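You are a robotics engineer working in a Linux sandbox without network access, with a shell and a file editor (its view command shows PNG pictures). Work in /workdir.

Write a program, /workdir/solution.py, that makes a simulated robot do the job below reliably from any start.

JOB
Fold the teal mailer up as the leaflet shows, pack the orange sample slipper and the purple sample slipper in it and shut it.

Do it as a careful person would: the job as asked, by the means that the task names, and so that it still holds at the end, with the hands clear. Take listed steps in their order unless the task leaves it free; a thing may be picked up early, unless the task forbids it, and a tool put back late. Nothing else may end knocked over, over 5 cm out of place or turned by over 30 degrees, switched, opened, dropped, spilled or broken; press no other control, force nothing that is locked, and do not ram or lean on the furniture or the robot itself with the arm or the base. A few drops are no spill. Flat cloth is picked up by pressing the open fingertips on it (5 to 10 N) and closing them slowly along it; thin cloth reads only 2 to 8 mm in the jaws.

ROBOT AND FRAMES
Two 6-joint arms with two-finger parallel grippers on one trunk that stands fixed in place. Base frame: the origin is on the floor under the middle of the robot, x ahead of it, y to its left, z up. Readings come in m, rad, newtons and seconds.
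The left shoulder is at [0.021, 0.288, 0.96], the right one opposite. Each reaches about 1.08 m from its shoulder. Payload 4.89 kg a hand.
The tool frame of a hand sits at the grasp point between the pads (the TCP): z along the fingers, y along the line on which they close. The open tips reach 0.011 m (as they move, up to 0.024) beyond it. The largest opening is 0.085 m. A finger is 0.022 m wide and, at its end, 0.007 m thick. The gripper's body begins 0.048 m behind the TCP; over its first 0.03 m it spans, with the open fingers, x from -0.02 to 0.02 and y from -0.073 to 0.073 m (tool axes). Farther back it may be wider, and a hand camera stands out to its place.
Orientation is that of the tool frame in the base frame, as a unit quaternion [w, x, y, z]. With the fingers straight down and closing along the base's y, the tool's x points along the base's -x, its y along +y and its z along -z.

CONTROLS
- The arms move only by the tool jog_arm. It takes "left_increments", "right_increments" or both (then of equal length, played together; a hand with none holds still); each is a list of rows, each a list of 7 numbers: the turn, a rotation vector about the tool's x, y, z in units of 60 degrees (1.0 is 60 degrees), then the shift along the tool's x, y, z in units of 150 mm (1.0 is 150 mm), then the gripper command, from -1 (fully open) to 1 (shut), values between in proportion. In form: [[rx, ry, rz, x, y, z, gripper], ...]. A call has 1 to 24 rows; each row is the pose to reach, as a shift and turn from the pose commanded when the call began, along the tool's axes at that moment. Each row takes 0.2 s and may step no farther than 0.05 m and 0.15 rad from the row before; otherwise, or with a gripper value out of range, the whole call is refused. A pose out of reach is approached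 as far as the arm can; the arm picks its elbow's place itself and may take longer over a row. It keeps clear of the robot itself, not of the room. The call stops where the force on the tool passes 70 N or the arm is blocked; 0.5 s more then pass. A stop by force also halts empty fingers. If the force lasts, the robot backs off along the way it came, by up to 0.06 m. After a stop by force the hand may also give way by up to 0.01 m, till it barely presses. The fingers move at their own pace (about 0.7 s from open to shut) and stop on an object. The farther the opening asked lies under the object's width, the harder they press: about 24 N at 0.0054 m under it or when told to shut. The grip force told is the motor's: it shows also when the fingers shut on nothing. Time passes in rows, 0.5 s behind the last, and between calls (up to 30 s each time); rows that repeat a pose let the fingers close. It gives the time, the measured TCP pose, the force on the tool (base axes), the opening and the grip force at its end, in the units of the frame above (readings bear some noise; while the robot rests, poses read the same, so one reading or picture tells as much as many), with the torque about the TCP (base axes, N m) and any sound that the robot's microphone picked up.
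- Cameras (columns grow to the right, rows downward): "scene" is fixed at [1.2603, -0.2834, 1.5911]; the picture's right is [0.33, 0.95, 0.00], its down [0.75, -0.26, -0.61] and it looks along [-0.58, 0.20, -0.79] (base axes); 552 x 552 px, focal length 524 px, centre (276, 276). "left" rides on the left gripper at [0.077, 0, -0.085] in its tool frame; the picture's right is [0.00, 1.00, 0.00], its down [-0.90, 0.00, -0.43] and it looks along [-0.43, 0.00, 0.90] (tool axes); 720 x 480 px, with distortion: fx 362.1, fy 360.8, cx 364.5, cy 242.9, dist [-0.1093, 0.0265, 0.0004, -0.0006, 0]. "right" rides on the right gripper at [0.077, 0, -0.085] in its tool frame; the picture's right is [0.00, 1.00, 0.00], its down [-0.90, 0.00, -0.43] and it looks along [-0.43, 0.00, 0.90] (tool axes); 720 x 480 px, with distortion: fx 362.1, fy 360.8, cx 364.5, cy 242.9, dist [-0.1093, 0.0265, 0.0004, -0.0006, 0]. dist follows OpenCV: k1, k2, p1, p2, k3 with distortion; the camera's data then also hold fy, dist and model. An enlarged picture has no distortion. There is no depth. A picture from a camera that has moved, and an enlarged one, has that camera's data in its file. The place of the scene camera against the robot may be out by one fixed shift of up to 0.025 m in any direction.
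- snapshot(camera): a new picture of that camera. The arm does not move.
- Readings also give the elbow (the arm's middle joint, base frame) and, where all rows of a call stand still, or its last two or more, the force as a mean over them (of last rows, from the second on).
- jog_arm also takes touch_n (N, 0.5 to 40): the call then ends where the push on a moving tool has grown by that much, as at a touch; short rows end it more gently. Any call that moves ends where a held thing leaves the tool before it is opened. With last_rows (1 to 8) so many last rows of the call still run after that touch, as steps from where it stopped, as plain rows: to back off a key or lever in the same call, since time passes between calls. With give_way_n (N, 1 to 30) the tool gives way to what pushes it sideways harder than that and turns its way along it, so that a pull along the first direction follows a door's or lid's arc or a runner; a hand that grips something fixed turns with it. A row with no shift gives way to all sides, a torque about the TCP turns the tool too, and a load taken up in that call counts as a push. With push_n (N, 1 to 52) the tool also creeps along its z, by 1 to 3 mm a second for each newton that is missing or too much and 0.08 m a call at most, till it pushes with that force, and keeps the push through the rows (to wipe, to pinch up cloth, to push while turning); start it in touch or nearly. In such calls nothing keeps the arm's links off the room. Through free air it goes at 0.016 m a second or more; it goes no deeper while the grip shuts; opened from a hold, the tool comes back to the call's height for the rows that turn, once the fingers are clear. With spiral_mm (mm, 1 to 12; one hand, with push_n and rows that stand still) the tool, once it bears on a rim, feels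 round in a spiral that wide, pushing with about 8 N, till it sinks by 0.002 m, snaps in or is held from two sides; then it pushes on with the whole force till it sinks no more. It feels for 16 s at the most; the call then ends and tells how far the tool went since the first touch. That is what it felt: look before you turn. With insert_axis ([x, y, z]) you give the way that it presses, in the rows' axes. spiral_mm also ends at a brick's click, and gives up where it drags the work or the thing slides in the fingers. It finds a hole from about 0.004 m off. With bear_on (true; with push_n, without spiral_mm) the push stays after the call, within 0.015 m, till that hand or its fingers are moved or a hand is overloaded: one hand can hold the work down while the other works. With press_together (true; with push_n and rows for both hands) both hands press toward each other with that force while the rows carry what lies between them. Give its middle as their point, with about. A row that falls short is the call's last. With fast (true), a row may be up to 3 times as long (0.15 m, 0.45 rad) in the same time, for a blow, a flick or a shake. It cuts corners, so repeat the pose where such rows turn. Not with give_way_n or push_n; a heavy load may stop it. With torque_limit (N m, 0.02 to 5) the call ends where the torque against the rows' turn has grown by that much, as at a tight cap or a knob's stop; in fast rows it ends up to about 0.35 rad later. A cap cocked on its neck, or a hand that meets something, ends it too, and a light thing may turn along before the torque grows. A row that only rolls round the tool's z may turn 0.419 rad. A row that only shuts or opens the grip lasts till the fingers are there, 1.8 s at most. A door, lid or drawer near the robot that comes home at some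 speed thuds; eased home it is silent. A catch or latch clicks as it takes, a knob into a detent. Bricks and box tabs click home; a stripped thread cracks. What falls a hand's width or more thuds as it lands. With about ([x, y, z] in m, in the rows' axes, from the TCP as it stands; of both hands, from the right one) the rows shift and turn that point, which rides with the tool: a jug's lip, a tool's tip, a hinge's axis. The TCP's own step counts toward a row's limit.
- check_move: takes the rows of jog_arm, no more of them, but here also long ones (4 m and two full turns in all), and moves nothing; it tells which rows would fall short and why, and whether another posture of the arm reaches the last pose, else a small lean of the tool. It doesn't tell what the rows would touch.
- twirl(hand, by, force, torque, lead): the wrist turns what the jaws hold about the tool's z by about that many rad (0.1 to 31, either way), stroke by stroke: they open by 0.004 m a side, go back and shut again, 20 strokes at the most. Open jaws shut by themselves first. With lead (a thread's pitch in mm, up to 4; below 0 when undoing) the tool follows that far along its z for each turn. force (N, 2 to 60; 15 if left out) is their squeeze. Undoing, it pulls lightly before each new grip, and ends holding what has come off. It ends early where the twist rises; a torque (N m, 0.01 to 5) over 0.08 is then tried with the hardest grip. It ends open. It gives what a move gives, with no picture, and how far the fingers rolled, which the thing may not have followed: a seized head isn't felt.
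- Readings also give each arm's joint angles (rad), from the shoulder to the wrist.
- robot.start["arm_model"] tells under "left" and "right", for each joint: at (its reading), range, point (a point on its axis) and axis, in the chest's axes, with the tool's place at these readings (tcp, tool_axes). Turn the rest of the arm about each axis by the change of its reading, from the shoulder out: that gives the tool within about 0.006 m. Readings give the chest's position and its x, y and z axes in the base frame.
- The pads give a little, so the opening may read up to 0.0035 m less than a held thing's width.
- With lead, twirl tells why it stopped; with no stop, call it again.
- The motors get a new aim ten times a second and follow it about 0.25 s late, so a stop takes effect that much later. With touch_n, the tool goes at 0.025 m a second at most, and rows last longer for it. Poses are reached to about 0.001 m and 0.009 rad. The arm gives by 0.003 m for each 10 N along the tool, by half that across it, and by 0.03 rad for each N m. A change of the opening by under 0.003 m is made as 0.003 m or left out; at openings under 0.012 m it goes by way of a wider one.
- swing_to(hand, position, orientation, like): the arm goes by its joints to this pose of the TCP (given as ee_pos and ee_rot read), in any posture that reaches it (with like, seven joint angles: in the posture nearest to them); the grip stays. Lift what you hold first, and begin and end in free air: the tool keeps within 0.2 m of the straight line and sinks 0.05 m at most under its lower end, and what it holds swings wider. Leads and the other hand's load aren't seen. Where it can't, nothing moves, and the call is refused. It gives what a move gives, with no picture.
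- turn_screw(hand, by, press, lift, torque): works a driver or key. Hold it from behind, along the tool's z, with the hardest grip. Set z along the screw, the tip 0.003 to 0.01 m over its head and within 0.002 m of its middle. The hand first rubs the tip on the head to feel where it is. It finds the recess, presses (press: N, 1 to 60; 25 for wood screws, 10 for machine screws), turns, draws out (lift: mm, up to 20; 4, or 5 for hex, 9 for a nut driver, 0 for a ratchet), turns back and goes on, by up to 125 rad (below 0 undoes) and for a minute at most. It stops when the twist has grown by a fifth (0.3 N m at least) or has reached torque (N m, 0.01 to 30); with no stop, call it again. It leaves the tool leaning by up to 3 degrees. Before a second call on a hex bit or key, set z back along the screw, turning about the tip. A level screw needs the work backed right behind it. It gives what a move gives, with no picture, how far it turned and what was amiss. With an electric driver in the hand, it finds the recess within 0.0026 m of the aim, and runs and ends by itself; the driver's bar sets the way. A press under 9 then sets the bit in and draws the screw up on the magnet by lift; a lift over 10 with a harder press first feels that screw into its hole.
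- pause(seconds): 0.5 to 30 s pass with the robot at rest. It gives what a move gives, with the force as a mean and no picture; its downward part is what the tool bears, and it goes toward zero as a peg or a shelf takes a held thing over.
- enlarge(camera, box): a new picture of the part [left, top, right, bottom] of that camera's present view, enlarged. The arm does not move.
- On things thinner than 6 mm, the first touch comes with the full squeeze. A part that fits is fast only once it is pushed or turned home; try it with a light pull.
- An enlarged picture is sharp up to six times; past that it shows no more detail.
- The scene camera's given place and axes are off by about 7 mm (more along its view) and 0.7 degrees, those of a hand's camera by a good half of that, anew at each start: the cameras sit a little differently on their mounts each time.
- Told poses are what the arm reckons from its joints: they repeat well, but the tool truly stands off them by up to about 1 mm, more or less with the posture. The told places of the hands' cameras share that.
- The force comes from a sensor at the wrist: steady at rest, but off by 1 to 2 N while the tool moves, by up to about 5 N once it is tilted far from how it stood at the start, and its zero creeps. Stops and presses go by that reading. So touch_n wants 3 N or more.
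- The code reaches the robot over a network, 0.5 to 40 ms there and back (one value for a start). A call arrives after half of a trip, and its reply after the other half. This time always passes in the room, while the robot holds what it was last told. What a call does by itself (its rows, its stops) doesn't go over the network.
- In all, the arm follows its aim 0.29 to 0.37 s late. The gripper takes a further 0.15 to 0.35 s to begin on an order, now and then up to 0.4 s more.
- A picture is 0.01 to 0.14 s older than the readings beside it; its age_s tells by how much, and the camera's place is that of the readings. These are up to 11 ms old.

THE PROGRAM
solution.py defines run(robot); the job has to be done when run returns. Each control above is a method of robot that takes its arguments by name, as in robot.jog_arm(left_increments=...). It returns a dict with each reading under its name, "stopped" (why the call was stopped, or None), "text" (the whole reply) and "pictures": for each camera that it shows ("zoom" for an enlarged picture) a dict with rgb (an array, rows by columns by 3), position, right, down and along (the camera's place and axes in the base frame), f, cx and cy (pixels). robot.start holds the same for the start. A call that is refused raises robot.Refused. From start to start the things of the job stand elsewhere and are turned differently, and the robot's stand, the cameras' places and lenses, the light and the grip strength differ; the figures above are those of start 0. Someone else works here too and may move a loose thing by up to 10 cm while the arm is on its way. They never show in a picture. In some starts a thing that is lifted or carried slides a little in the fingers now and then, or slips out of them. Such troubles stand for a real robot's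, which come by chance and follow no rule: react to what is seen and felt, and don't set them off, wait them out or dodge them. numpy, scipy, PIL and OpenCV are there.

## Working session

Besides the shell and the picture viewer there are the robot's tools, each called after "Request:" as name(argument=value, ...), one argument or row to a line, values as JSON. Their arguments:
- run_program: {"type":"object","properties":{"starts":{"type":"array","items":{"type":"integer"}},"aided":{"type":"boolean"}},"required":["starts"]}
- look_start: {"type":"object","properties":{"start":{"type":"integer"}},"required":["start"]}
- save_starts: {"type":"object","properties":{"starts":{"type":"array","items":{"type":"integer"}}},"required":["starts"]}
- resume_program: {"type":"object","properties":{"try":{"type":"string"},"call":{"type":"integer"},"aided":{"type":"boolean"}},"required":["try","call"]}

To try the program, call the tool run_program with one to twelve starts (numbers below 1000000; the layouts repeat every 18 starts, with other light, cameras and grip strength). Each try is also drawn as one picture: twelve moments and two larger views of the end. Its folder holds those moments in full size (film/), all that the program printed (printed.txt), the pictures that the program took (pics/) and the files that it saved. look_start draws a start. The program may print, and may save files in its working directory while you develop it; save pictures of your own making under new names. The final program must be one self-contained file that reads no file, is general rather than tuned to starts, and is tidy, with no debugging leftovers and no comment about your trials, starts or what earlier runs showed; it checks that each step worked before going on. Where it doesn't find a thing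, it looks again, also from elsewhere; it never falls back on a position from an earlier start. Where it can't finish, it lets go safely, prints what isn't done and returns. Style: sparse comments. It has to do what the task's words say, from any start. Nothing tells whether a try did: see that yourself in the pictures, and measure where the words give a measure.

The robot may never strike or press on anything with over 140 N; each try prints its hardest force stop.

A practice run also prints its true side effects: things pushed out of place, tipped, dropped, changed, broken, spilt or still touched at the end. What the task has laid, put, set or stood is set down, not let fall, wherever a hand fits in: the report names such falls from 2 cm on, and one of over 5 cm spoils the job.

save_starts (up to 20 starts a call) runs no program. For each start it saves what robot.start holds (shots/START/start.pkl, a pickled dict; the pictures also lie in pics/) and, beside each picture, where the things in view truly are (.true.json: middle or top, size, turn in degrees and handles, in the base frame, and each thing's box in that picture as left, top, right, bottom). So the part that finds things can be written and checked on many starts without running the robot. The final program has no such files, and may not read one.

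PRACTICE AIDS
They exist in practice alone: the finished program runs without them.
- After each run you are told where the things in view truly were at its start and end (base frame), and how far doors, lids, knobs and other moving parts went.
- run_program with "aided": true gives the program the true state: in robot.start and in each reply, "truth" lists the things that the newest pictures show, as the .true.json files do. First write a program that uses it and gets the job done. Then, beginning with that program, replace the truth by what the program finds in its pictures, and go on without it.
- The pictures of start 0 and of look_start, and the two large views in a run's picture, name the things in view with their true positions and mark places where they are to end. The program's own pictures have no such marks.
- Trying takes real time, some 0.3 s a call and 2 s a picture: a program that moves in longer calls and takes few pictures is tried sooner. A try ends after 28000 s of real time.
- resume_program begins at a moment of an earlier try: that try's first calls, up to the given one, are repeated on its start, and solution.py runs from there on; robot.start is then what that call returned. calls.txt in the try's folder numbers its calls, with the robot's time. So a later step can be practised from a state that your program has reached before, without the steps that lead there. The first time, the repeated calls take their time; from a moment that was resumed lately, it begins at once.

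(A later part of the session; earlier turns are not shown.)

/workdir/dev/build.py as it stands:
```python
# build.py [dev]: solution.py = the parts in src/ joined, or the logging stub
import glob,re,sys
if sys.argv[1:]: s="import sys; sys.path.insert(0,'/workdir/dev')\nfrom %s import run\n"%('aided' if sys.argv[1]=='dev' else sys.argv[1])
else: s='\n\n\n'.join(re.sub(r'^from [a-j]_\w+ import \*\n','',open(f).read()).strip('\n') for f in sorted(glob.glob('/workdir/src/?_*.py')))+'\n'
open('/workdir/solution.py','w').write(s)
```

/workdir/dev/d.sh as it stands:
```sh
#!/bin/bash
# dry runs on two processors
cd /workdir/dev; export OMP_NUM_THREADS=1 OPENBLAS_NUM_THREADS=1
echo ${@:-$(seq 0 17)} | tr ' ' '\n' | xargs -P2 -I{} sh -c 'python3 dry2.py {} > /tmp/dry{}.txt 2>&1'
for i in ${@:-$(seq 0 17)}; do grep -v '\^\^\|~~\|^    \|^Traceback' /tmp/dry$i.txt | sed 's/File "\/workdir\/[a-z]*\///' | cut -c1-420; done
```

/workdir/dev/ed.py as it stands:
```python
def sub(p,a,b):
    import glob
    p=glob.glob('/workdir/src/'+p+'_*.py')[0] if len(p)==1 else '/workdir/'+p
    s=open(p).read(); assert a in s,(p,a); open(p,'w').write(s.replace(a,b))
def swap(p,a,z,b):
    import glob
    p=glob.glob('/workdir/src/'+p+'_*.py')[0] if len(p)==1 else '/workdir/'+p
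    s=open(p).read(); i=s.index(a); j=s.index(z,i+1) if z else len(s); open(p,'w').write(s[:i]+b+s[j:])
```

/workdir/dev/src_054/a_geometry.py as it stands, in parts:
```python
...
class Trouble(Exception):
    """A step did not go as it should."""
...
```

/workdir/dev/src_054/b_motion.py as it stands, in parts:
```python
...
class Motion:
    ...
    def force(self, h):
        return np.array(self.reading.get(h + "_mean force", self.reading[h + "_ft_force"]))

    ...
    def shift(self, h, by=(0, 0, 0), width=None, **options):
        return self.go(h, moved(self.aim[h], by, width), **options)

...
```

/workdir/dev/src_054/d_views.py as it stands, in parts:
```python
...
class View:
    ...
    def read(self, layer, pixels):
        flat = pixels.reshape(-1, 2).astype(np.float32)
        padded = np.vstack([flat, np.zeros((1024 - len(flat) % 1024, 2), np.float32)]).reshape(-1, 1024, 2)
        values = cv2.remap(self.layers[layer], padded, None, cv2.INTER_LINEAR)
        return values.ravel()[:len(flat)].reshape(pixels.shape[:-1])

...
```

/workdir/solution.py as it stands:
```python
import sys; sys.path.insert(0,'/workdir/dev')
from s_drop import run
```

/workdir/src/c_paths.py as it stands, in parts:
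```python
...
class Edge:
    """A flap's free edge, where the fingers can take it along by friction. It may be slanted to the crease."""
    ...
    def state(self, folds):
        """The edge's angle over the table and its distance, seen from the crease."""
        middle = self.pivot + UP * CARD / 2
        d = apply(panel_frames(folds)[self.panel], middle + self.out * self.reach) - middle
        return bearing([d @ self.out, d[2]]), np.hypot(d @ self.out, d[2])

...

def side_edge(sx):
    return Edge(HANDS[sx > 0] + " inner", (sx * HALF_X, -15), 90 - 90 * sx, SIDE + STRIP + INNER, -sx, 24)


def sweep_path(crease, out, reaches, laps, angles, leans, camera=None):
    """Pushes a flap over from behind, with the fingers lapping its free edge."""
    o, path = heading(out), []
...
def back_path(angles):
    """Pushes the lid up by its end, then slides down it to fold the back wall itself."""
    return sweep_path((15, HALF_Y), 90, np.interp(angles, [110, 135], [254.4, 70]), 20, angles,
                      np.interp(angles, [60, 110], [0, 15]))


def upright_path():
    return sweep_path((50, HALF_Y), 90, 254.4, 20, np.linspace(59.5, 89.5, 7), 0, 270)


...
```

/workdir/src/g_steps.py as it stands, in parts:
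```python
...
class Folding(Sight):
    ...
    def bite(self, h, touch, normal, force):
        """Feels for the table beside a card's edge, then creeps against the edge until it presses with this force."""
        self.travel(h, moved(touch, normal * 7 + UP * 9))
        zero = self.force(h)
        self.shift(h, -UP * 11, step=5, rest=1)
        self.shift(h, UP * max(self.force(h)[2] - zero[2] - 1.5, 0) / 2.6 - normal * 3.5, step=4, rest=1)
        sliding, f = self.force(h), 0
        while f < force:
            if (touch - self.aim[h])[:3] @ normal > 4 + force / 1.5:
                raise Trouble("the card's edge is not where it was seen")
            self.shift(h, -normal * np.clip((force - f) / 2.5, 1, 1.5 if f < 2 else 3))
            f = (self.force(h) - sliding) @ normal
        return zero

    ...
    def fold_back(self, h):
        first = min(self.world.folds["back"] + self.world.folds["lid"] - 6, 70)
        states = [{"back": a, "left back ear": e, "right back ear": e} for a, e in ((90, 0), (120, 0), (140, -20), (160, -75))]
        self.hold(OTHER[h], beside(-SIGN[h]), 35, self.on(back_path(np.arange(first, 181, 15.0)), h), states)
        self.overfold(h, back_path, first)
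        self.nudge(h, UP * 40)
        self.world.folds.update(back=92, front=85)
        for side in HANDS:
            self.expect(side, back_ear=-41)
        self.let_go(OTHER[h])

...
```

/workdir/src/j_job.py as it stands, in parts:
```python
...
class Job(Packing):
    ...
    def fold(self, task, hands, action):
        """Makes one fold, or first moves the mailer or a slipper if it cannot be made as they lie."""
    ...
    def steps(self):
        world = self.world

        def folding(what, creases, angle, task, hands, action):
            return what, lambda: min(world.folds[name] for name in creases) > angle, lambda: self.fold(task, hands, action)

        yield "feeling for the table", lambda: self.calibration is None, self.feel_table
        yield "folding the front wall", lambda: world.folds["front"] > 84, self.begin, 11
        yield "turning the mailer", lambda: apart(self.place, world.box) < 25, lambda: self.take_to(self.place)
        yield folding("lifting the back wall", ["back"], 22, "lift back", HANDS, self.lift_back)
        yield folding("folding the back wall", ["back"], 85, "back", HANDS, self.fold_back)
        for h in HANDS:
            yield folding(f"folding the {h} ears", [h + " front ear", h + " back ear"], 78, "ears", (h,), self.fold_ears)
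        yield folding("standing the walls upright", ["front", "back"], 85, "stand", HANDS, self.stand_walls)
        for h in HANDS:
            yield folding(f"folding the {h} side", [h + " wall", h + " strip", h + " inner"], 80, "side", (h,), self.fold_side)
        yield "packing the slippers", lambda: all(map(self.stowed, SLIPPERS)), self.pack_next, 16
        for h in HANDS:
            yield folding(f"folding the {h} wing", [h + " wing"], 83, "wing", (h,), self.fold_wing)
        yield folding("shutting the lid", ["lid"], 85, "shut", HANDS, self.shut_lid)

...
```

```bash
cd /workdir/dev && cp -r ../src src_057 && cat > a.py <<'E'
from ed import *
sub('j','''        yield folding("lifting the back wall", ["back"], 22, "lift back", HANDS, self.lift_back)
''','''        yield ("lifting the back wall", lambda: LID_END.state(world.folds)[0] > 22,
               lambda: self.fold("lift back", HANDS, self.lift_back))
''')
sub('c','''def side_edge(sx):''','''LID_END = Edge("tuck", (0, HALF_Y), 90, 254.4, 0, 0)


def side_edge(sx):''')
sub('c','''LID_END = Edge("tuck", (0, HALF_Y), 90, 254.4, 0, 0)


def side_edge(sx):
    return Edge(HANDS[sx > 0] + " inner", (sx * HALF_X, -15), 90 - 90 * sx, SIDE + STRIP + INNER, -sx, 24)
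''','''def side_edge(sx):
    return Edge(HANDS[sx > 0] + " inner", (sx * HALF_X, -15), 90 - 90 * sx, SIDE + STRIP + INNER, -sx, 24)


LID_END = Edge("tuck", (0, HALF_Y), 90, 254.4, 0, 0)
''')
sub('c','''np.interp(angles, [110, 135], [254.4, 70]), 20, angles,
                      np.interp''','''np.interp(angles, [60, 90, 110, 135], [LID_END.reach, 244, 244, 70]), 20,
                      angles, np.interp''')
sub('c','''sweep_path((50, HALF_Y), 90, 254.4,''','''sweep_path((50, HALF_Y), 90, LID_END.reach,''')
sub('g','''first = min(self.world.folds["back"] + self.world.folds["lid"] - 6, 70)''','''first = min(LID_END.state(self.world.folds)[0] - 4, 70)''')
sub('g','''        while f < force:
            if (touch - self.aim[h])[:3] @ normal > 4 + force / 1.5:
                raise Trouble("the card's edge is not where it was seen")
            self.shift(h, -normal * np.clip((force - f) / 2.5, 1, 1.5 if f < 2 else 3))
            f = (self.force(h) - sliding) @ normal
        return zero''','''        while f < force and (touch - self.aim[h])[:3] @ normal < 4 + force / 1.5:
            self.shift(h, -normal * np.clip((force - f) / 2.5, 1, 1.5 if f < 2 else 3))
            f = (self.force(h) - sliding) @ normal
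        if f < 0.4 * force:
            raise Trouble("the card's edge is not where it was seen")
        return zero''')
E
python3 a.py && cd .. && dev/d.sh 11 5 && python3 dev/build.py && python3 -c "
import ast,sys; s=open('/workdir/solution.py').read(); ast.parse(s); print(len(s.splitlines()))" && cd /tmp && python3 -c "
import importlib.util as u; sp=u.spec_from_file_location('s','/workdir/solution.py'); m=u.module_from_spec(sp); sp.loader.exec_module(m); print('ok')"
```

```text
11 (716,-53,5) (716,-53,5) ol(31,8)>376,216^20 Cr>477,-46,-100 ol(31,22)>511,-35^20 pl(31,9)>450,-29^20 calls 287 pics 64 t 609 cpu 7 {}
5 (745,20,-24) (745,20,-24) ol(31,8)>384,26^20 Cl>524,27,-90 ol(31,22)>556,43^20 pl(-20,48)>807,135^20 pl(31,8)>495,39^20 calls 301 pics 70 t 625 cpu 9 {'take<move_slipper l spare': -2}
2027
ok
```

Request:
run_program(
  starts=[101,102,103,104,105,106,107,108,109,110,111,112],
)

```text
start 101: the program ran to its end; ended at 782 s after 446 calls; force stops 0; side effects: none; picture: runs/058_start101/film.png
truly, at the start (base frame, m): teal mailer middle [0.716, -0.053, 0.741], turned 5.0 degrees; orange sample slipper middle [0.396, 0.114, 0.761], turned -58.0 degrees; teal mailer inside top [0.716, -0.05, 0.743], turned 5.0 degrees; purple sample slipper middle [0.952, 0.162, 0.761], turned -20.0 degrees; teal mailer left front ear middle [0.598, -0.163, 0.741], turned to -0.0 degrees (shut 90.0, open 0.0); mailer leaflet middle [0.709, 0.435, 0.873], turned 4.0 degrees; teal mailer front wall middle [0.725, -0.153, 0.741], turned to 0.0 degrees (shut 90.0, open 0.0); teal mailer left outer wall middle [0.583, -0.065, 0.741], turned to 0.0 degrees (shut 90.0, open 0.0); teal mailer left wall top middle [0.548, -0.068, 0.741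], turned to 0.0 degrees (shut 90.0, open 0.0); teal mailer left inner wall middle [0.513, -0.071, 0.741], turned to 0.0 degrees (shut 90.0, open 0.0); teal mailer tuck flap middle [0.691, 0.239, 0.741], turned to -0.0 degrees (shut 90.0, open 0.0); teal mailer right front ear middle [0.852, -0.141, 0.741], turned to -0.0 degrees (shut 90.0, open 0.0); teal mailer left lid wing middle [0.585, 0.136, 0.741], turned to 0.0 degrees (shut 90.0, open 0.0); teal mailer lid middle [0.699, 0.144, 0.741], turned to -0.0 degrees (shut 90.0, open 0.0); teal mailer left back ear middle [0.58, 0.034, 0.741], turned to 0.0 degrees (shut 90.0, open 0.0); teal mailer right outer wall middle [0.849, -0.042, 0.741], turned to 0.0 degrees (shut 90.0, open 0.0)
truly, at the end (base frame, m): teal mailer middle [0.496, -0.042, 0.741], turned -99.0 degrees; teal mailer right wall top middle [0.48, -0.138, 0.807], turned to 87.9 degrees (shut 90.0, open 0.0); teal mailer left wall top middle [0.511, 0.055, 0.807], turned to 85.3 degrees (shut 90.0, open 0.0); teal mailer right lid wing middle [0.482, -0.13, 0.78], turned to 89.1 degrees (shut 90.0, open 0.0); teal mailer left lid wing middle [0.51, 0.047, 0.78], turned to 89.5 degrees (shut 90.0, open 0.0); teal mailer right outer wall middle [0.48, -0.141, 0.774], turned to 89.6 degrees (shut 90.0, open 0.0); teal mailer right inner wall middle [0.481, -0.134, 0.775], turned to 91.4 degrees (shut 90.0, open 0.0); teal mailer left outer wall middle [0.512, 0.058, 0.774], turned to 89.6 degrees (shut 90.0, open 0.0); teal mailer left inner wall middle [0.511, 0.051, 0.775], turned to 94.0 degrees (shut 90.0, open 0.0); teal mailer lid middle [0.496, -0.042, 0.804], turned to 91.0 degrees (shut 90.0, open 0.0); teal mailer left back ear middle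 [0.547, 0.049, 0.772], turned to 89.6 degrees (shut 90.0, open 0.0); teal mailer front wall middle [0.429, -0.031, 0.774], turned to 89.3 degrees (shut 90.0, open 0.0); teal mailer tuck flap middle [0.432, -0.031, 0.773], turned to 88.6 degrees (shut 90.0, open 0.0); teal mailer back wall middle [0.562, -0.052, 0.774], turned to 91.0 degrees (shut 90.0, open 0.0)
truly, parts that move: teal mailer left front ear turns from 90 (shut) to 0 (open) degrees: -0 at the start, -78.9 to 167.7 on the way, 89.6 at the end; teal mailer front wall turns from 90 (shut) to 0 (open) degrees: 0 at the start, 0 to 162.2 on the way, 89.3 at the end; teal mailer left outer wall turns from 90 (shut) to 0 (open) degrees: 0 at the start, -0.1 to 90.4 on the way, 89.6 at the end; teal mailer left wall top turns from 90 (shut) to 0 (open) degrees: 0 at the start, 0 to 98.8 on the way, 85.3 at the end; teal mailer left inner wall turns from 90 (shut) to 0 (open) degrees: 0 at the start, 0 to 111 on the way, 94 at the end; teal mailer tuck flap turns from 90 (shut) to 0 (open) degrees: -0 at the start, -0 to 108.4 on the way, 88.6 at the end; teal mailer right front ear turns from 90 (shut) to 0 (open) degrees: -0 at the start, -78.9 to 171 on the way, 89.6 at the end; teal mailer left lid wing turns from 90 (shut) to 0 (open) degrees: 0 at the start, 0 to 170.5 on the way, 89.5 at the end
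folding the front wall: the slipper has been moved
The mailer is folded, packed and shut.

start 102: the program ran to its end; ended at 797 s after 456 calls; force stops 0; side effects: none; picture: runs/058_start102/film.png
truly, at the start (base frame, m): teal mailer middle [0.749, 0.092, 0.741], turned 41.0 degrees; orange sample slipper middle [0.415, -0.026, 0.761], turned 172.0 degrees; teal mailer inside top [0.747, 0.096, 0.743], turned 41.0 degrees; purple sample slipper middle [0.982, 0.007, 0.761], turned 149.0 degrees; mailer leaflet middle [0.707, 0.479, 0.873], turned -6.0 degrees; teal mailer right lid wing middle [0.705, 0.318, 0.741], turned to 0.0 degrees (shut 90.0, open 0.0); teal mailer right back ear middle [0.782, 0.251, 0.741], turned to 0.0 degrees (shut 90.0, open 0.0); teal mailer lid middle [0.62, 0.243, 0.741], turned to 0.0 degrees (shut 90.0, open 0.0); teal mailer tuck flap middle [0.558, 0.315, 0.741], turned to -0.0 degrees (shut 90.0, open 0.0); teal mailer back wall middle [0.684, 0.168, 0.741], turned to -0.0 degrees (shut 90.0, open 0.0); teal mailer right outer wall middle [0.851, 0.179, 0.741], turned to 0.0 degrees (shut 90.0, open 0.0); teal mailer right wall top middle [0.878, 0.203, 0.741], turned to 0.0 degrees (shut 90.0, open 0.0); teal mailer right inner wall middle [0.905, 0.226, 0.741], turned to 0.0 degrees (shut 90.0, open 0.0); teal mailer left lid wing middle [0.533, 0.17, 0.741], turned to 0.0 degrees (shut 90.0, open 0.0); teal mailer left front ear middle [0.717, -0.066, 0.741], turned to -0.0 degrees (shut 90.0, open 0.0); teal mailer left back ear middle [0.588, 0.084, 0.741], turned to 0.0 degrees (shut 90.0, open 0.0)
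truly, at the end (base frame, m): teal mailer middle [0.509, 0.007, 0.741], turned -90.0 degrees; teal mailer right wall top middle [0.51, -0.091, 0.807], turned to 85.5 degrees (shut 90.0, open 0.0); teal mailer left wall top middle [0.509, 0.105, 0.807], turned to 85.6 degrees (shut 90.0, open 0.0); teal mailer right lid wing middle [0.51, -0.083, 0.78], turned to 89.5 degrees (shut 90.0, open 0.0); teal mailer left lid wing middle [0.509, 0.097, 0.78], turned to 89.7 degrees (shut 90.0, open 0.0); teal mailer right outer wall middle [0.51, -0.094, 0.774], turned to 89.6 degrees (shut 90.0, open 0.0); teal mailer left outer wall middle [0.509, 0.108, 0.774], turned to 89.6 degrees (shut 90.0, open 0.0); teal mailer right inner wall middle [0.51, -0.087, 0.775], turned to 93.8 degrees (shut 90.0, open 0.0); teal mailer left inner wall middle [0.509, 0.101, 0.775], turned to 93.8 degrees (shut 90.0, open 0.0); teal mailer lid middle [0.51, 0.007, 0.804], turned to 91.0 degrees (shut 90.0, open 0.0); teal mailer front wall middle [0.441, 0.007, 0.774], turned to 89.3 degrees (shut 90.0, open 0.0); teal mailer tuck flap middle [0.445, 0.007, 0.773], turned to 88.6 degrees (shut 90.0, open 0.0); teal mailer back wall middle [0.576, 0.007, 0.774], turned to 91.0 degrees (shut 90.0, open 0.0)
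truly, parts that move: teal mailer right lid wing turns from 90 (shut) to 0 (open) degrees: 0 at the start, -0.1 to 170.4 on the way, 89.5 at the end; teal mailer right back ear turns from 90 (shut) to 0 (open) degrees: 0 at the start, -68.3 to 164.4 on the way, 89.6 at the end; teal mailer lid turns from 90 (shut) to 0 (open) degrees: 0 at the start, -10.9 to 91 on the way, 91 at the end; teal mailer tuck flap turns from 90 (shut) to 0 (open) degrees: -0 at the start, -0 to 117.7 on the way, 88.6 at the end; teal mailer back wall turns from 90 (shut) to 0 (open) degrees: -0 at the start, -0 to 161.2 on the way, 91 at the end; teal mailer right outer wall turns from 90 (shut) to 0 (open) degrees: 0 at the start, 0 to 90.4 on the way, 89.6 at the end; teal mailer right wall top turns from 90 (shut) to 0 (open) degrees: 0 at the start, 0 to 99.5 on the way, 85.5 at the end; teal mailer right inner wall turns from 90 (shut) to 0 (open) degrees: 0 at the start, 0 to 110.8 on the way, 93.8 at the end
The mailer is folded, packed and shut.

start 103: the program ran to its end; ended at 803 s after 460 calls; force stops 0; side effects: none; picture: runs/058_start103/film.png
truly, at the start (base frame, m): teal mailer middle [0.779, 0.025, 0.741], turned 13.0 degrees; orange sample slipper middle [0.4, -0.007, 0.761], turned -103.0 degrees; teal mailer inside top [0.778, 0.029, 0.743], turned 13.0 degrees; purple sample slipper middle [1.065, 0.185, 0.761], turned 26.0 degrees; mailer leaflet middle [0.713, 0.483, 0.873], turned -1.0 degrees; teal mailer left lid wing middle [0.624, 0.195, 0.741], turned to 0.0 degrees (shut 90.0, open 0.0); teal mailer tuck flap middle [0.715, 0.311, 0.741], turned to -0.0 degrees (shut 90.0, open 0.0); teal mailer left front ear middle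 [0.676, -0.099, 0.741], turned to -0.0 degrees (shut 90.0, open 0.0); teal mailer lid middle [0.736, 0.219, 0.741], turned to -0.0 degrees (shut 90.0, open 0.0); teal mailer left back ear middle [0.633, 0.093, 0.741], turned to 0.0 degrees (shut 90.0, open 0.0); teal mailer front wall middle [0.801, -0.072, 0.741], turned to 0.0 degrees (shut 90.0, open 0.0); teal mailer left wall top middle [0.614, -0.012, 0.741], turned to 0.0 degrees (shut 90.0, open 0.0); teal mailer left inner wall middle [0.58, -0.02, 0.741], turned to 0.0 degrees (shut 90.0, open 0.0); teal mailer left outer wall middle [0.649, -0.004, 0.741], turned to 0.0 degrees (shut 90.0, open 0.0); teal mailer back wall middle [0.757, 0.123, 0.741], turned to -0.0 degrees (shut 90.0, open 0.0); teal mailer right lid wing middle [0.847, 0.245, 0.741], turned to 0.0 degrees (shut 90.0, open 0.0)
truly, at the end (base frame, m): teal mailer middle [0.497, 0.0, 0.741], turned -91.0 degrees; teal mailer right wall top middle [0.495, -0.098, 0.807], turned to 85.6 degrees (shut 90.0, open 0.0); teal mailer left wall top middle [0.498, 0.097, 0.807], turned to 86.5 degrees (shut 90.0, open 0.0); teal mailer right lid wing middle [0.495, -0.089, 0.78], turned to 91.2 degrees (shut 90.0, open 0.0); teal mailer left lid wing middle [0.498, 0.089, 0.78], turned to 89.9 degrees (shut 90.0, open 0.0); teal mailer right outer wall middle [0.495, -0.101, 0.774], turned to 89.6 degrees (shut 90.0, open 0.0); teal mailer right inner wall middle [0.495, -0.094, 0.775], turned to 93.7 degrees (shut 90.0, open 0.0); teal mailer left outer wall middle [0.498, 0.101, 0.774], turned to 89.6 degrees (shut 90.0, open 0.0); teal mailer left inner wall middle [0.498, 0.093, 0.775], turned to 92.9 degrees (shut 90.0, open 0.0); teal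 mailer lid middle [0.497, 0.0, 0.804], turned to 91.0 degrees (shut 90.0, open 0.0); teal mailer right back ear middle [0.532, -0.098, 0.772], turned to 89.6 degrees (shut 90.0, open 0.0); teal mailer front wall middle [0.429, 0.0, 0.774], turned to 89.3 degrees (shut 90.0, open 0.0); teal mailer tuck flap middle [0.432, 0.0, 0.773], turned to 88.6 degrees (shut 90.0, open 0.0); teal mailer back wall middle [0.564, -0.001, 0.774], turned to 91.0 degrees (shut 90.0, open 0.0)
truly, parts that move: teal mailer left lid wing turns from 90 (shut) to 0 (open) degrees: 0 at the start, 0 to 171 on the way, 89.9 at the end; teal mailer tuck flap turns from 90 (shut) to 0 (open) degrees: -0 at the start, -0 to 106.3 on the way, 88.6 at the end; teal mailer left front ear turns from 90 (shut) to 0 (open) degrees: -0 at the start, -78.9 to 168.3 on the way, 89.6 at the end; teal mailer lid turns from 90 (shut) to 0 (open) degrees: -0 at the start, -9.7 to 91 on the way, 91 at the end; teal mailer left back ear turns from 90 (shut) to 0 (open) degrees: 0 at the start, -66.4 to 166.9 on the way, 89.6 at the end; teal mailer front wall turns from 90 (shut) to 0 (open) degrees: 0 at the start, 0 to 162.1 on the way, 89.3 at the end; teal mailer left wall top turns from 90 (shut) to 0 (open) degrees: 0 at the start, 0 to 98.5 on the way, 86.5 at the end; teal mailer left inner wall turns from 90 (shut) to 0 (open) degrees: 0 at the start, 0 to 106.7 on the way, 92.9 at the end
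The mailer is folded, packed and shut.

start 104: the program ran to its end; ended at 767 s after 437 calls; force stops 0; side effects: none; picture: runs/058_start104/film.png
truly, at the start (base frame, m): teal mailer middle [0.732, 0.121, 0.741], turned 14.0 degrees; orange sample slipper middle [0.388, 0.255, 0.761], turned 83.0 degrees; teal mailer inside top [0.731, 0.125, 0.743], turned 14.0 degrees; purple sample slipper middle [1.028, 0.281, 0.761], turned -6.0 degrees; mailer leaflet middle [0.715, 0.627, 0.873], turned 3.0 degrees; teal mailer left front ear middle [0.632, -0.006, 0.741], turned to -0.0 degrees (shut 90.0, open 0.0); teal mailer tuck flap middle [0.662, 0.405, 0.741], turned to -0.0 degrees (shut 90.0, open 0.0); teal mailer left inner wall middle [0.534, 0.071, 0.741], turned to 0.0 degrees (shut 90.0, open 0.0); teal mailer left wall top middle [0.568, 0.08, 0.741], turned to 0.0 degrees (shut 90.0, open 0.0); teal mailer left lid wing middle [0.574, 0.287, 0.741], turned to 0.0 degrees (shut 90.0, open 0.0); teal mailer left outer wall middle [0.603, 0.089, 0.741], turned to 0.0 degrees (shut 90.0, open 0.0); teal mailer lid middle [0.685, 0.313, 0.741], turned to -0.0 degrees (shut 90.0, open 0.0); teal mailer front wall middle [0.756, 0.024, 0.741], turned to 0.0 degrees (shut 90.0, open 0.0); teal mailer left back ear middle [0.585, 0.186, 0.741], turned to 0.0 degrees (shut 90.0, open 0.0); teal mailer right lid wing middle [0.795, 0.342, 0.741], turned to 0.0 degrees (shut 90.0, open 0.0); teal mailer back wall middle [0.708, 0.218, 0.741], turned to -0.0 degrees (shut 90.0, open 0.0)
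truly, at the end (base frame, m): teal mailer middle [0.478, 0.092, 0.741], turned -88.0 degrees; teal mailer right wall top middle [0.481, -0.006, 0.807], turned to 86.3 degrees (shut 90.0, open 0.0); teal mailer left wall top middle [0.476, 0.189, 0.807], turned to 87.8 degrees (shut 90.0, open 0.0); teal mailer right lid wing middle [0.481, 0.002, 0.78], turned to 89.1 degrees (shut 90.0, open 0.0); teal mailer left lid wing middle [0.476, 0.181, 0.78], turned to 90.2 degrees (shut 90.0, open 0.0); teal mailer right outer wall middle [0.481, -0.009, 0.774], turned to 89.6 degrees (shut 90.0, open 0.0); teal mailer right inner wall middle [0.481, -0.002, 0.775], turned to 93.0 degrees (shut 90.0, open 0.0); teal mailer left outer wall middle [0.476, 0.193, 0.774], turned to 89.6 degrees (shut 90.0, open 0.0); teal mailer left inner wall middle [0.476, 0.185, 0.775], turned to 91.5 degrees (shut 90.0, open 0.0); teal mailer lid middle [0.479, 0.092, 0.804], turned to 91.1 degrees (shut 90.0, open 0.0); teal mailer right back ear middle [0.518, -0.005, 0.772], turned to 89.6 degrees (shut 90.0, open 0.0); teal mailer front wall middle [0.41, 0.09, 0.774], turned to 89.3 degrees (shut 90.0, open 0.0); teal mailer tuck flap middle [0.414, 0.09, 0.773], turned to 88.5 degrees (shut 90.0, open 0.0); teal mailer back wall middle [0.545, 0.093, 0.774], turned to 90.9 degrees (shut 90.0, open 0.0)
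truly, parts that move: teal mailer left front ear turns from 90 (shut) to 0 (open) degrees: -0 at the start, -78.9 to 165.4 on the way, 89.6 at the end; teal mailer tuck flap turns from 90 (shut) to 0 (open) degrees: -0 at the start, -0 to 107.2 on the way, 88.5 at the end; teal mailer left inner wall turns from 90 (shut) to 0 (open) degrees: 0 at the start, 0 to 104.9 on the way, 91.5 at the end; teal mailer left wall top turns from 90 (shut) to 0 (open) degrees: 0 at the start, 0 to 99.3 on the way, 87.8 at the end; teal mailer left lid wing turns from 90 (shut) to 0 (open) degrees: 0 at the start, 0 to 171.4 on the way, 90.2 at the end; teal mailer left outer wall turns from 90 (shut) to 0 (open) degrees: 0 at the start, -0.1 to 90.4 on the way, 89.6 at the end; teal mailer lid turns from 90 (shut) to 0 (open) degrees: -0 at the start, -13.4 to 91.1 on the way, 91.1 at the end; teal mailer front wall turns from 90 (shut) to 0 (open) degrees: 0 at the start, 0 to 162.1 on the way, 89.3 at the end
The mailer is folded, packed and shut.

start 105: the program ran to its end; ended at 845 s after 469 calls; force stops 0; side effects: none; picture: runs/058_start105/film.png
truly, at the start (base frame, m): teal mailer middle [0.729, 0.195, 0.741], turned 35.0 degrees; orange sample slipper middle [0.405, 0.159, 0.761], turned 123.0 degrees; teal mailer inside top [0.727, 0.198, 0.743], turned 35.0 degrees; purple sample slipper middle [1.037, 0.318, 0.761], turned -74.0 degrees; teal mailer tuck flap middle [0.561, 0.435, 0.741], turned to -0.0 degrees (shut 90.0, open 0.0); teal mailer left front ear middle [0.681, 0.041, 0.741], turned to -0.0 degrees (shut 90.0, open 0.0); teal mailer left lid wing middle [0.521, 0.293, 0.741], turned to 0.0 degrees (shut 90.0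, open 0.0); teal mailer left inner wall middle [0.562, 0.077, 0.741], turned to 0.0 degrees (shut 90.0, open 0.0); teal mailer left wall top middle [0.591, 0.098, 0.741], turned to 0.0 degrees (shut 90.0, open 0.0); teal mailer lid middle [0.615, 0.357, 0.741], turned to -0.0 degrees (shut 90.0, open 0.0); teal mailer left outer wall middle [0.62, 0.118, 0.741], turned to 0.0 degrees (shut 90.0, open 0.0); mailer leaflet middle [0.652, 0.613, 0.873], turned 4.0 degrees; teal mailer left back ear middle [0.568, 0.202, 0.741], turned to 0.0 degrees (shut 90.0, open 0.0); teal mailer front wall middle [0.787, 0.113, 0.741], turned to 0.0 degrees (shut 90.0, open 0.0); teal mailer back wall middle [0.672, 0.277, 0.741], turned to -0.0 degrees (shut 90.0, open 0.0); teal mailer right lid wing middle [0.708, 0.424, 0.741], turned to 0.0 degrees (shut 90.0, open 0.0)
truly, at the end (base frame, m): teal mailer middle [0.456, 0.106, 0.741], turned -90.0 degrees; teal mailer right wall top middle [0.456, 0.008, 0.807], turned to 87.1 degrees (shut 90.0, open 0.0); teal mailer left wall top middle [0.456, 0.204, 0.807], turned to 85.0 degrees (shut 90.0, open 0.0); teal mailer right lid wing middle [0.455, 0.017, 0.78], turned to 91.2 degrees (shut 90.0, open 0.0); teal mailer right front ear middle [0.418, 0.008, 0.773], turned to 89.6 degrees (shut 90.0, open 0.0); teal mailer left lid wing middle [0.456, 0.195, 0.78], turned to 91.2 degrees (shut 90.0, open 0.0); teal mailer left front ear middle [0.418, 0.204, 0.773], turned to 89.6 degrees (shut 90.0, open 0.0); teal mailer right outer wall middle [0.456, 0.005, 0.774], turned to 89.6 degrees (shut 90.0, open 0.0); teal mailer right inner wall middle [0.456, 0.012, 0.775], turned to 92.2 degrees (shut 90.0, open 0.0); teal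 mailer left outer wall middle [0.456, 0.207, 0.774], turned to 89.6 degrees (shut 90.0, open 0.0); teal mailer left inner wall middle [0.456, 0.2, 0.775], turned to 94.3 degrees (shut 90.0, open 0.0); teal mailer lid middle [0.456, 0.106, 0.804], turned to 91.0 degrees (shut 90.0, open 0.0); teal mailer front wall middle [0.388, 0.106, 0.774], turned to 89.3 degrees (shut 90.0, open 0.0); teal mailer tuck flap middle [0.391, 0.106, 0.773], turned to 88.6 degrees (shut 90.0, open 0.0); teal mailer back wall middle [0.523, 0.106, 0.774], turned to 91.0 degrees (shut 90.0, open 0.0)
truly, parts that move: teal mailer tuck flap turns from 90 (shut) to 0 (open) degrees: -0 at the start, -0 to 109.5 on the way, 88.6 at the end; teal mailer left front ear turns from 90 (shut) to 0 (open) degrees: -0 at the start, -78.9 to 167.7 on the way, 89.6 at the end; teal mailer left lid wing turns from 90 (shut) to 0 (open) degrees: 0 at the start, 0 to 172 on the way, 91.2 at the end; teal mailer left inner wall turns from 90 (shut) to 0 (open) degrees: 0 at the start, 0 to 111.3 on the way, 94.3 at the end; teal mailer left wall top turns from 90 (shut) to 0 (open) degrees: 0 at the start, 0 to 99.4 on the way, 85 at the end; teal mailer lid turns from 90 (shut) to 0 (open) degrees: -0 at the start, -11.2 to 91 on the way, 91 at the end; teal mailer left outer wall turns from 90 (shut) to 0 (open) degrees: 0 at the start, -0.1 to 90.4 on the way, 89.6 at the end; teal mailer left back ear turns from 90 (shut) to 0 (open) degrees: 0 at the start, -70.7 to 167 on the way, 89.6 at the end
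The mailer is folded, packed and shut.

start 106: the program ran to its end; ended at 766 s after 436 calls; force stops 0; side effects: none; picture: runs/058_start106/film.png
truly, at the start (base frame, m): teal mailer middle [0.693, -0.048, 0.741], turned 56.0 degrees; orange sample slipper middle [0.363, 0.027, 0.761], turned -125.0 degrees; teal mailer inside top [0.69, -0.046, 0.743], turned 56.0 degrees; purple sample slipper middle [0.947, -0.03, 0.761], turned -10.0 degrees; teal mailer left inner wall middle [0.578, -0.217, 0.741], turned to 0.0 degrees (shut 90.0, open 0.0); teal mailer left wall top middle [0.598, -0.188, 0.741], turned to 0.0 degrees (shut 90.0, open 0.0); teal mailer right lid wing middle [0.592, 0.158, 0.741], turned to 0.0 degrees (shut 90.0, open 0.0); mailer leaflet middle [0.765, 0.386, 0.873], turned -3.0 degrees; teal mailer left outer wall middle [0.618, -0.159, 0.741], turned to 0.0 degrees (shut 90.0, open 0.0); teal mailer left front ear middle [0.703, -0.209, 0.741], turned to -0.0 degrees (shut 90.0, open 0.0); teal mailer right back ear middle [0.683, 0.113, 0.741], turned to 0.0 degrees (shut 90.0, open 0.0); teal mailer left back ear middle [0.54, -0.098, 0.741], turned to 0.0 degrees (shut 90.0, open 0.0); teal mailer tuck flap middle [0.451, 0.117, 0.741], turned to 0.0 degrees (shut 90.0, open 0.0); teal mailer lid middle [0.529, 0.063, 0.741], turned to -0.0 degrees (shut 90.0, open 0.0); teal mailer back wall middle [0.61, 0.008, 0.741], turned to -0.0 degrees (shut 90.0, open 0.0); teal mailer right inner wall middle [0.808, 0.121, 0.741], turned to 0.0 degrees (shut 90.0, open 0.0)
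truly, at the end (base frame, m): teal mailer middle [0.459, -0.029, 0.741], turned -89.0 degrees; teal mailer right wall top middle [0.46, -0.127, 0.807], turned to 88.1 degrees (shut 90.0, open 0.0); teal mailer left wall top middle [0.458, 0.069, 0.807], turned to 86.7 degrees (shut 90.0, open 0.0); teal mailer right lid wing middle [0.46, -0.118, 0.78], turned to 91.1 degrees (shut 90.0, open 0.0); teal mailer left lid wing middle [0.458, 0.06, 0.78], turned to 91.1 degrees (shut 90.0, open 0.0); teal mailer right outer wall middle [0.46, -0.13, 0.774], turned to 89.6 degrees (shut 90.0, open 0.0); teal mailer left outer wall middle [0.458, 0.072, 0.774], turned to 89.6 degrees (shut 90.0, open 0.0); teal mailer right inner wall middle [0.46, -0.123, 0.775], turned to 91.3 degrees (shut 90.0, open 0.0); teal mailer left inner wall middle [0.458, 0.065, 0.775], turned to 92.7 degrees (shut 90.0, open 0.0); teal mailer lid middle [0.459, -0.029, 0.804], turned to 91.2 degrees (shut 90.0, open 0.0); teal mailer right back ear middle [0.497, -0.126, 0.772], turned to 89.6 degrees (shut 90.0, open 0.0); teal mailer front wall middle [0.391, -0.03, 0.774], turned to 89.3 degrees (shut 90.0, open 0.0); teal mailer tuck flap middle [0.394, -0.03, 0.773], turned to 88.4 degrees (shut 90.0, open 0.0); teal mailer back wall middle [0.526, -0.028, 0.774], turned to 90.8 degrees (shut 90.0, open 0.0)
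truly, parts that move: teal mailer left inner wall turns from 90 (shut) to 0 (open) degrees: 0 at the start, 0 to 111 on the way, 92.7 at the end; teal mailer left wall top turns from 90 (shut) to 0 (open) degrees: 0 at the start, 0 to 98.8 on the way, 86.7 at the end; teal mailer right lid wing turns from 90 (shut) to 0 (open) degrees: 0 at the start, 0 to 172 on the way, 91.1 at the end; teal mailer left outer wall turns from 90 (shut) to 0 (open) degrees: 0 at the start, 0 to 90.4 on the way, 89.6 at the end; teal mailer left front ear turns from 90 (shut) to 0 (open) degrees: -0 at the start, -78.9 to 168.1 on the way, 89.6 at the end; teal mailer right back ear turns from 90 (shut) to 0 (open) degrees: 0 at the start, -68.9 to 165.7 on the way, 89.6 at the end; teal mailer left back ear turns from 90 (shut) to 0 (open) degrees: 0 at the start, -68.9 to 167.2 on the way, 89.6 at the end; teal mailer tuck flap turns from 90 (shut) to 0 (open) degrees: 0 at the start, 0 to 107.1 on the way, 88.4 at the end
The mailer is folded, packed and shut.

start 107: the program ran to its end; ended at 835 s after 473 calls; force stops 0; side effects: none; picture: runs/058_start107/film.png
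truly, at the start (base frame, m): teal mailer middle [0.802, -0.006, 0.741], turned 41.0 degrees; orange sample slipper middle [0.399, -0.01, 0.761], turned -145.0 degrees; teal mailer inside top [0.799, -0.002, 0.743], turned 41.0 degrees; purple sample slipper middle [1.039, -0.029, 0.761], turned -7.0 degrees; mailer leaflet middle [0.718, 0.473, 0.873], turned 1.0 degrees; teal mailer right lid wing middle [0.757, 0.22, 0.741], turned to 0.0 degrees (shut 90.0, open 0.0); teal mailer tuck flap middle [0.61, 0.216, 0.741], turned to -0.0 degrees (shut 90.0, open 0.0); teal mailer lid middle [0.672, 0.145, 0.741], turned to 0.0 degrees (shut 90.0, open 0.0); teal mailer right back ear middle [0.834, 0.153, 0.741], turned to 0.0 degrees (shut 90.0, open 0.0); teal mailer back wall middle [0.736, 0.07, 0.741], turned to -0.0 degrees (shut 90.0, open 0.0); teal mailer left lid wing middle [0.585, 0.071, 0.741], turned to 0.0 degrees (shut 90.0, open 0.0); teal mailer left inner wall middle [0.647, -0.139, 0.741], turned to 0.0 degrees (shut 90.0, open 0.0); teal mailer right outer wall middle [0.903, 0.082, 0.741], turned to 0.0 degrees (shut 90.0, open 0.0); teal mailer right wall top middle [0.93, 0.105, 0.741], turned to 0.0 degrees (shut 90.0, open 0.0); teal mailer left wall top middle [0.673, -0.116, 0.741], turned to 0.0 degrees (shut 90.0, open 0.0); teal mailer right inner wall middle [0.956, 0.128, 0.741], turned to 0.0 degrees (shut 90.0, open 0.0)
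truly, at the end (base frame, m): teal mailer middle [0.477, 0.002, 0.741], turned -89.0 degrees; teal mailer left wall top middle [0.475, 0.1, 0.807], turned to 87.5 degrees (shut 90.0, open 0.0); teal mailer right wall top middle [0.478, -0.095, 0.807], turned to 87.4 degrees (shut 90.0, open 0.0); teal mailer right front ear middle [0.441, -0.096, 0.773], turned to 89.6 degrees (shut 90.0, open 0.0); teal mailer left lid wing middle [0.475, 0.092, 0.78], turned to 89.2 degrees (shut 90.0, open 0.0); teal mailer right lid wing middle [0.478, -0.088, 0.78], turned to 89.1 degrees (shut 90.0, open 0.0); teal mailer left outer wall middle [0.475, 0.103, 0.774], turned to 89.6 degrees (shut 90.0, open 0.0); teal mailer right outer wall middle [0.478, -0.099, 0.774], turned to 89.6 degrees (shut 90.0, open 0.0); teal mailer left inner wall middle [0.475, 0.096, 0.775], turned to 91.9 degrees (shut 90.0, open 0.0); teal mailer right inner wall middle [0.478, -0.092, 0.775], turned to 91.9 degrees (shut 90.0, open 0.0); teal mailer lid middle [0.477, 0.002, 0.804], turned to 91.0 degrees (shut 90.0, open 0.0); teal mailer front wall middle [0.409, 0.001, 0.774], turned to 89.3 degrees (shut 90.0, open 0.0); teal mailer tuck flap middle [0.412, 0.001, 0.773], turned to 88.6 degrees (shut 90.0, open 0.0); teal mailer back wall middle [0.544, 0.003, 0.774], turned to 91.0 degrees (shut 90.0, open 0.0)
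truly, parts that move: teal mailer right lid wing turns from 90 (shut) to 0 (open) degrees: 0 at the start, 0 to 169.4 on the way, 89.1 at the end; teal mailer tuck flap turns from 90 (shut) to 0 (open) degrees: -0 at the start, -0 to 108.4 on the way, 88.6 at the end; teal mailer lid turns from 90 (shut) to 0 (open) degrees: 0 at the start, -11.7 to 91.1 on the way, 91 at the end; teal mailer right back ear turns from 90 (shut) to 0 (open) degrees: 0 at the start, -67.3 to 165.7 on the way, 89.6 at the end; teal mailer back wall turns from 90 (shut) to 0 (open) degrees: -0 at the start, -0 to 161 on the way, 91 at the end; teal mailer left lid wing turns from 90 (shut) to 0 (open) degrees: 0 at the start, 0 to 169.7 on the way, 89.2 at the end; teal mailer left inner wall turns from 90 (shut) to 0 (open) degrees: 0 at the start, 0 to 106.2 on the way, 91.9 at the end; teal mailer right outer wall turns from 90 (shut) to 0 (open) degrees: 0 at the start, 0 to 90.4 on the way, 89.6 at the end
The mailer is folded, packed and shut.

start 108: the program ran to its end; ended at 763 s after 446 calls; force stops 0; side effects: none; picture: runs/058_start108/film.png
truly, at the start (base frame, m): teal mailer middle [0.65, -0.1, 0.741], turned -15.0 degrees; orange sample slipper middle [0.401, 0.082, 0.761], turned -14.0 degrees; teal mailer inside top [0.651, -0.096, 0.743], turned -15.0 degrees; purple sample slipper middle [1.005, -0.209, 0.761], turned -27.0 degrees; teal mailer left lid wing middle [0.592, 0.123, 0.741], turned to 0.0 degrees (shut 90.0, open 0.0); mailer leaflet middle [0.7, 0.367, 0.873], turned -6.0 degrees; teal mailer front wall middle [0.624, -0.196, 0.741], turned to 0.0 degrees (shut 90.0, open 0.0); teal mailer tuck flap middle [0.726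, 0.184, 0.741], turned to -0.0 degrees (shut 90.0, open 0.0); teal mailer lid middle [0.701, 0.092, 0.741], turned to -0.0 degrees (shut 90.0, open 0.0); teal mailer left front ear middle [0.501, -0.162, 0.741], turned to -0.0 degrees (shut 90.0, open 0.0); teal mailer left back ear middle [0.552, 0.029, 0.741], turned to 0.0 degrees (shut 90.0, open 0.0); teal mailer right front ear middle [0.748, -0.228, 0.741], turned to -0.0 degrees (shut 90.0, open 0.0); teal mailer back wall middle [0.676, -0.003, 0.741], turned to -0.0 degrees (shut 90.0, open 0.0); teal mailer right lid wing middle [0.812, 0.064, 0.741], turned to 0.0 degrees (shut 90.0, open 0.0); teal mailer left outer wall middle [0.521, -0.065, 0.741], turned to 0.0 degrees (shut 90.0, open 0.0); teal mailer left wall top middle [0.486, -0.056, 0.741], turned to 0.0 degrees (shut 90.0, open 0.0)
truly, at the end (base frame, m): teal mailer middle [0.445, -0.087, 0.741], turned -99.0 degrees; teal mailer right wall top middle [0.43, -0.184, 0.807], turned to 88.0 degrees (shut 90.0, open 0.0); teal mailer left wall top middle [0.461, 0.009, 0.807], turned to 85.7 degrees (shut 90.0, open 0.0); teal mailer right lid wing middle [0.431, -0.176, 0.78], turned to 89.4 degrees (shut 90.0, open 0.0); teal mailer left lid wing middle [0.46, 0.001, 0.78], turned to 89.5 degrees (shut 90.0, open 0.0); teal mailer right outer wall middle [0.429, -0.187, 0.774], turned to 89.6 degrees (shut 90.0, open 0.0); teal mailer right inner wall middle [0.43, -0.18, 0.775], turned to 91.4 degrees (shut 90.0, open 0.0); teal mailer left outer wall middle [0.462, 0.013, 0.774], turned to 89.6 degrees (shut 90.0, open 0.0); teal mailer left inner wall middle [0.461, 0.005, 0.775], turned to 93.6 degrees (shut 90.0, open 0.0); teal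 mailer right back ear middle [0.466, -0.189, 0.772], turned to 89.6 degrees (shut 90.0, open 0.0); teal mailer lid middle [0.446, -0.087, 0.804], turned to 91.0 degrees (shut 90.0, open 0.0); teal mailer front wall middle [0.378, -0.076, 0.774], turned to 89.3 degrees (shut 90.0, open 0.0); teal mailer tuck flap middle [0.381, -0.077, 0.773], turned to 88.6 degrees (shut 90.0, open 0.0); teal mailer back wall middle [0.511, -0.098, 0.774], turned to 91.0 degrees (shut 90.0, open 0.0)
truly, parts that move: teal mailer left lid wing turns from 90 (shut) to 0 (open) degrees: 0 at the start, 0 to 169.8 on the way, 89.5 at the end; teal mailer front wall turns from 90 (shut) to 0 (open) degrees: 0 at the start, 0 to 162.1 on the way, 89.3 at the end; teal mailer tuck flap turns from 90 (shut) to 0 (open) degrees: -0 at the start, -0 to 109.2 on the way, 88.6 at the end; teal mailer lid turns from 90 (shut) to 0 (open) degrees: -0 at the start, -12.3 to 91 on the way, 91 at the end; teal mailer left front ear turns from 90 (shut) to 0 (open) degrees: -0 at the start, -78.9 to 168.5 on the way, 89.6 at the end; teal mailer left back ear turns from 90 (shut) to 0 (open) degrees: 0 at the start, -72.9 to 166.9 on the way, 89.6 at the end; teal mailer right front ear turns from 90 (shut) to 0 (open) degrees: -0 at the start, -78.9 to 170.1 on the way, 89.6 at the end; teal mailer back wall turns from 90 (shut) to 0 (open) degrees: -0 at the start, -0 to 162.1 on the way, 91 at the end
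The mailer is folded, packed and shut.

start 109: the program ran to its end; ended at 890 s after 514 calls; force stops 0; side effects: none; picture: runs/058_start109/film.png
truly, at the start (base frame, m): teal mailer middle [0.662, -0.501, 0.741], turned -53.0 degrees; orange sample slipper middle [0.421, -0.221, 0.761], turned 97.0 degrees; teal mailer inside top [0.666, -0.498, 0.743], turned -53.0 degrees; purple sample slipper middle [0.932, -0.678, 0.761], turned 154.0 degrees; teal mailer left front ear middle [0.506, -0.459, 0.741], turned to -0.0 degrees (shut 90.0, open 0.0); teal mailer front wall middle [0.583, -0.561, 0.741], turned to 0.0 degrees (shut 90.0, open 0.0); teal mailer left outer wall middle [0.582, -0.394, 0.741], turned to 0.0 degrees (shut 90.0, open 0.0); teal mailer left wall top middle [0.56, -0.366, 0.741], turned to 0.0 degrees (shut 90.0, open 0.0); teal mailer left inner wall middle [0.539, -0.338, 0.741], turned to 0.0 degrees (shut 90.0, open 0.0); teal mailer right front ear middle [0.661, -0.662, 0.741], turned to -0.0 degrees (shut 90.0, open 0.0)
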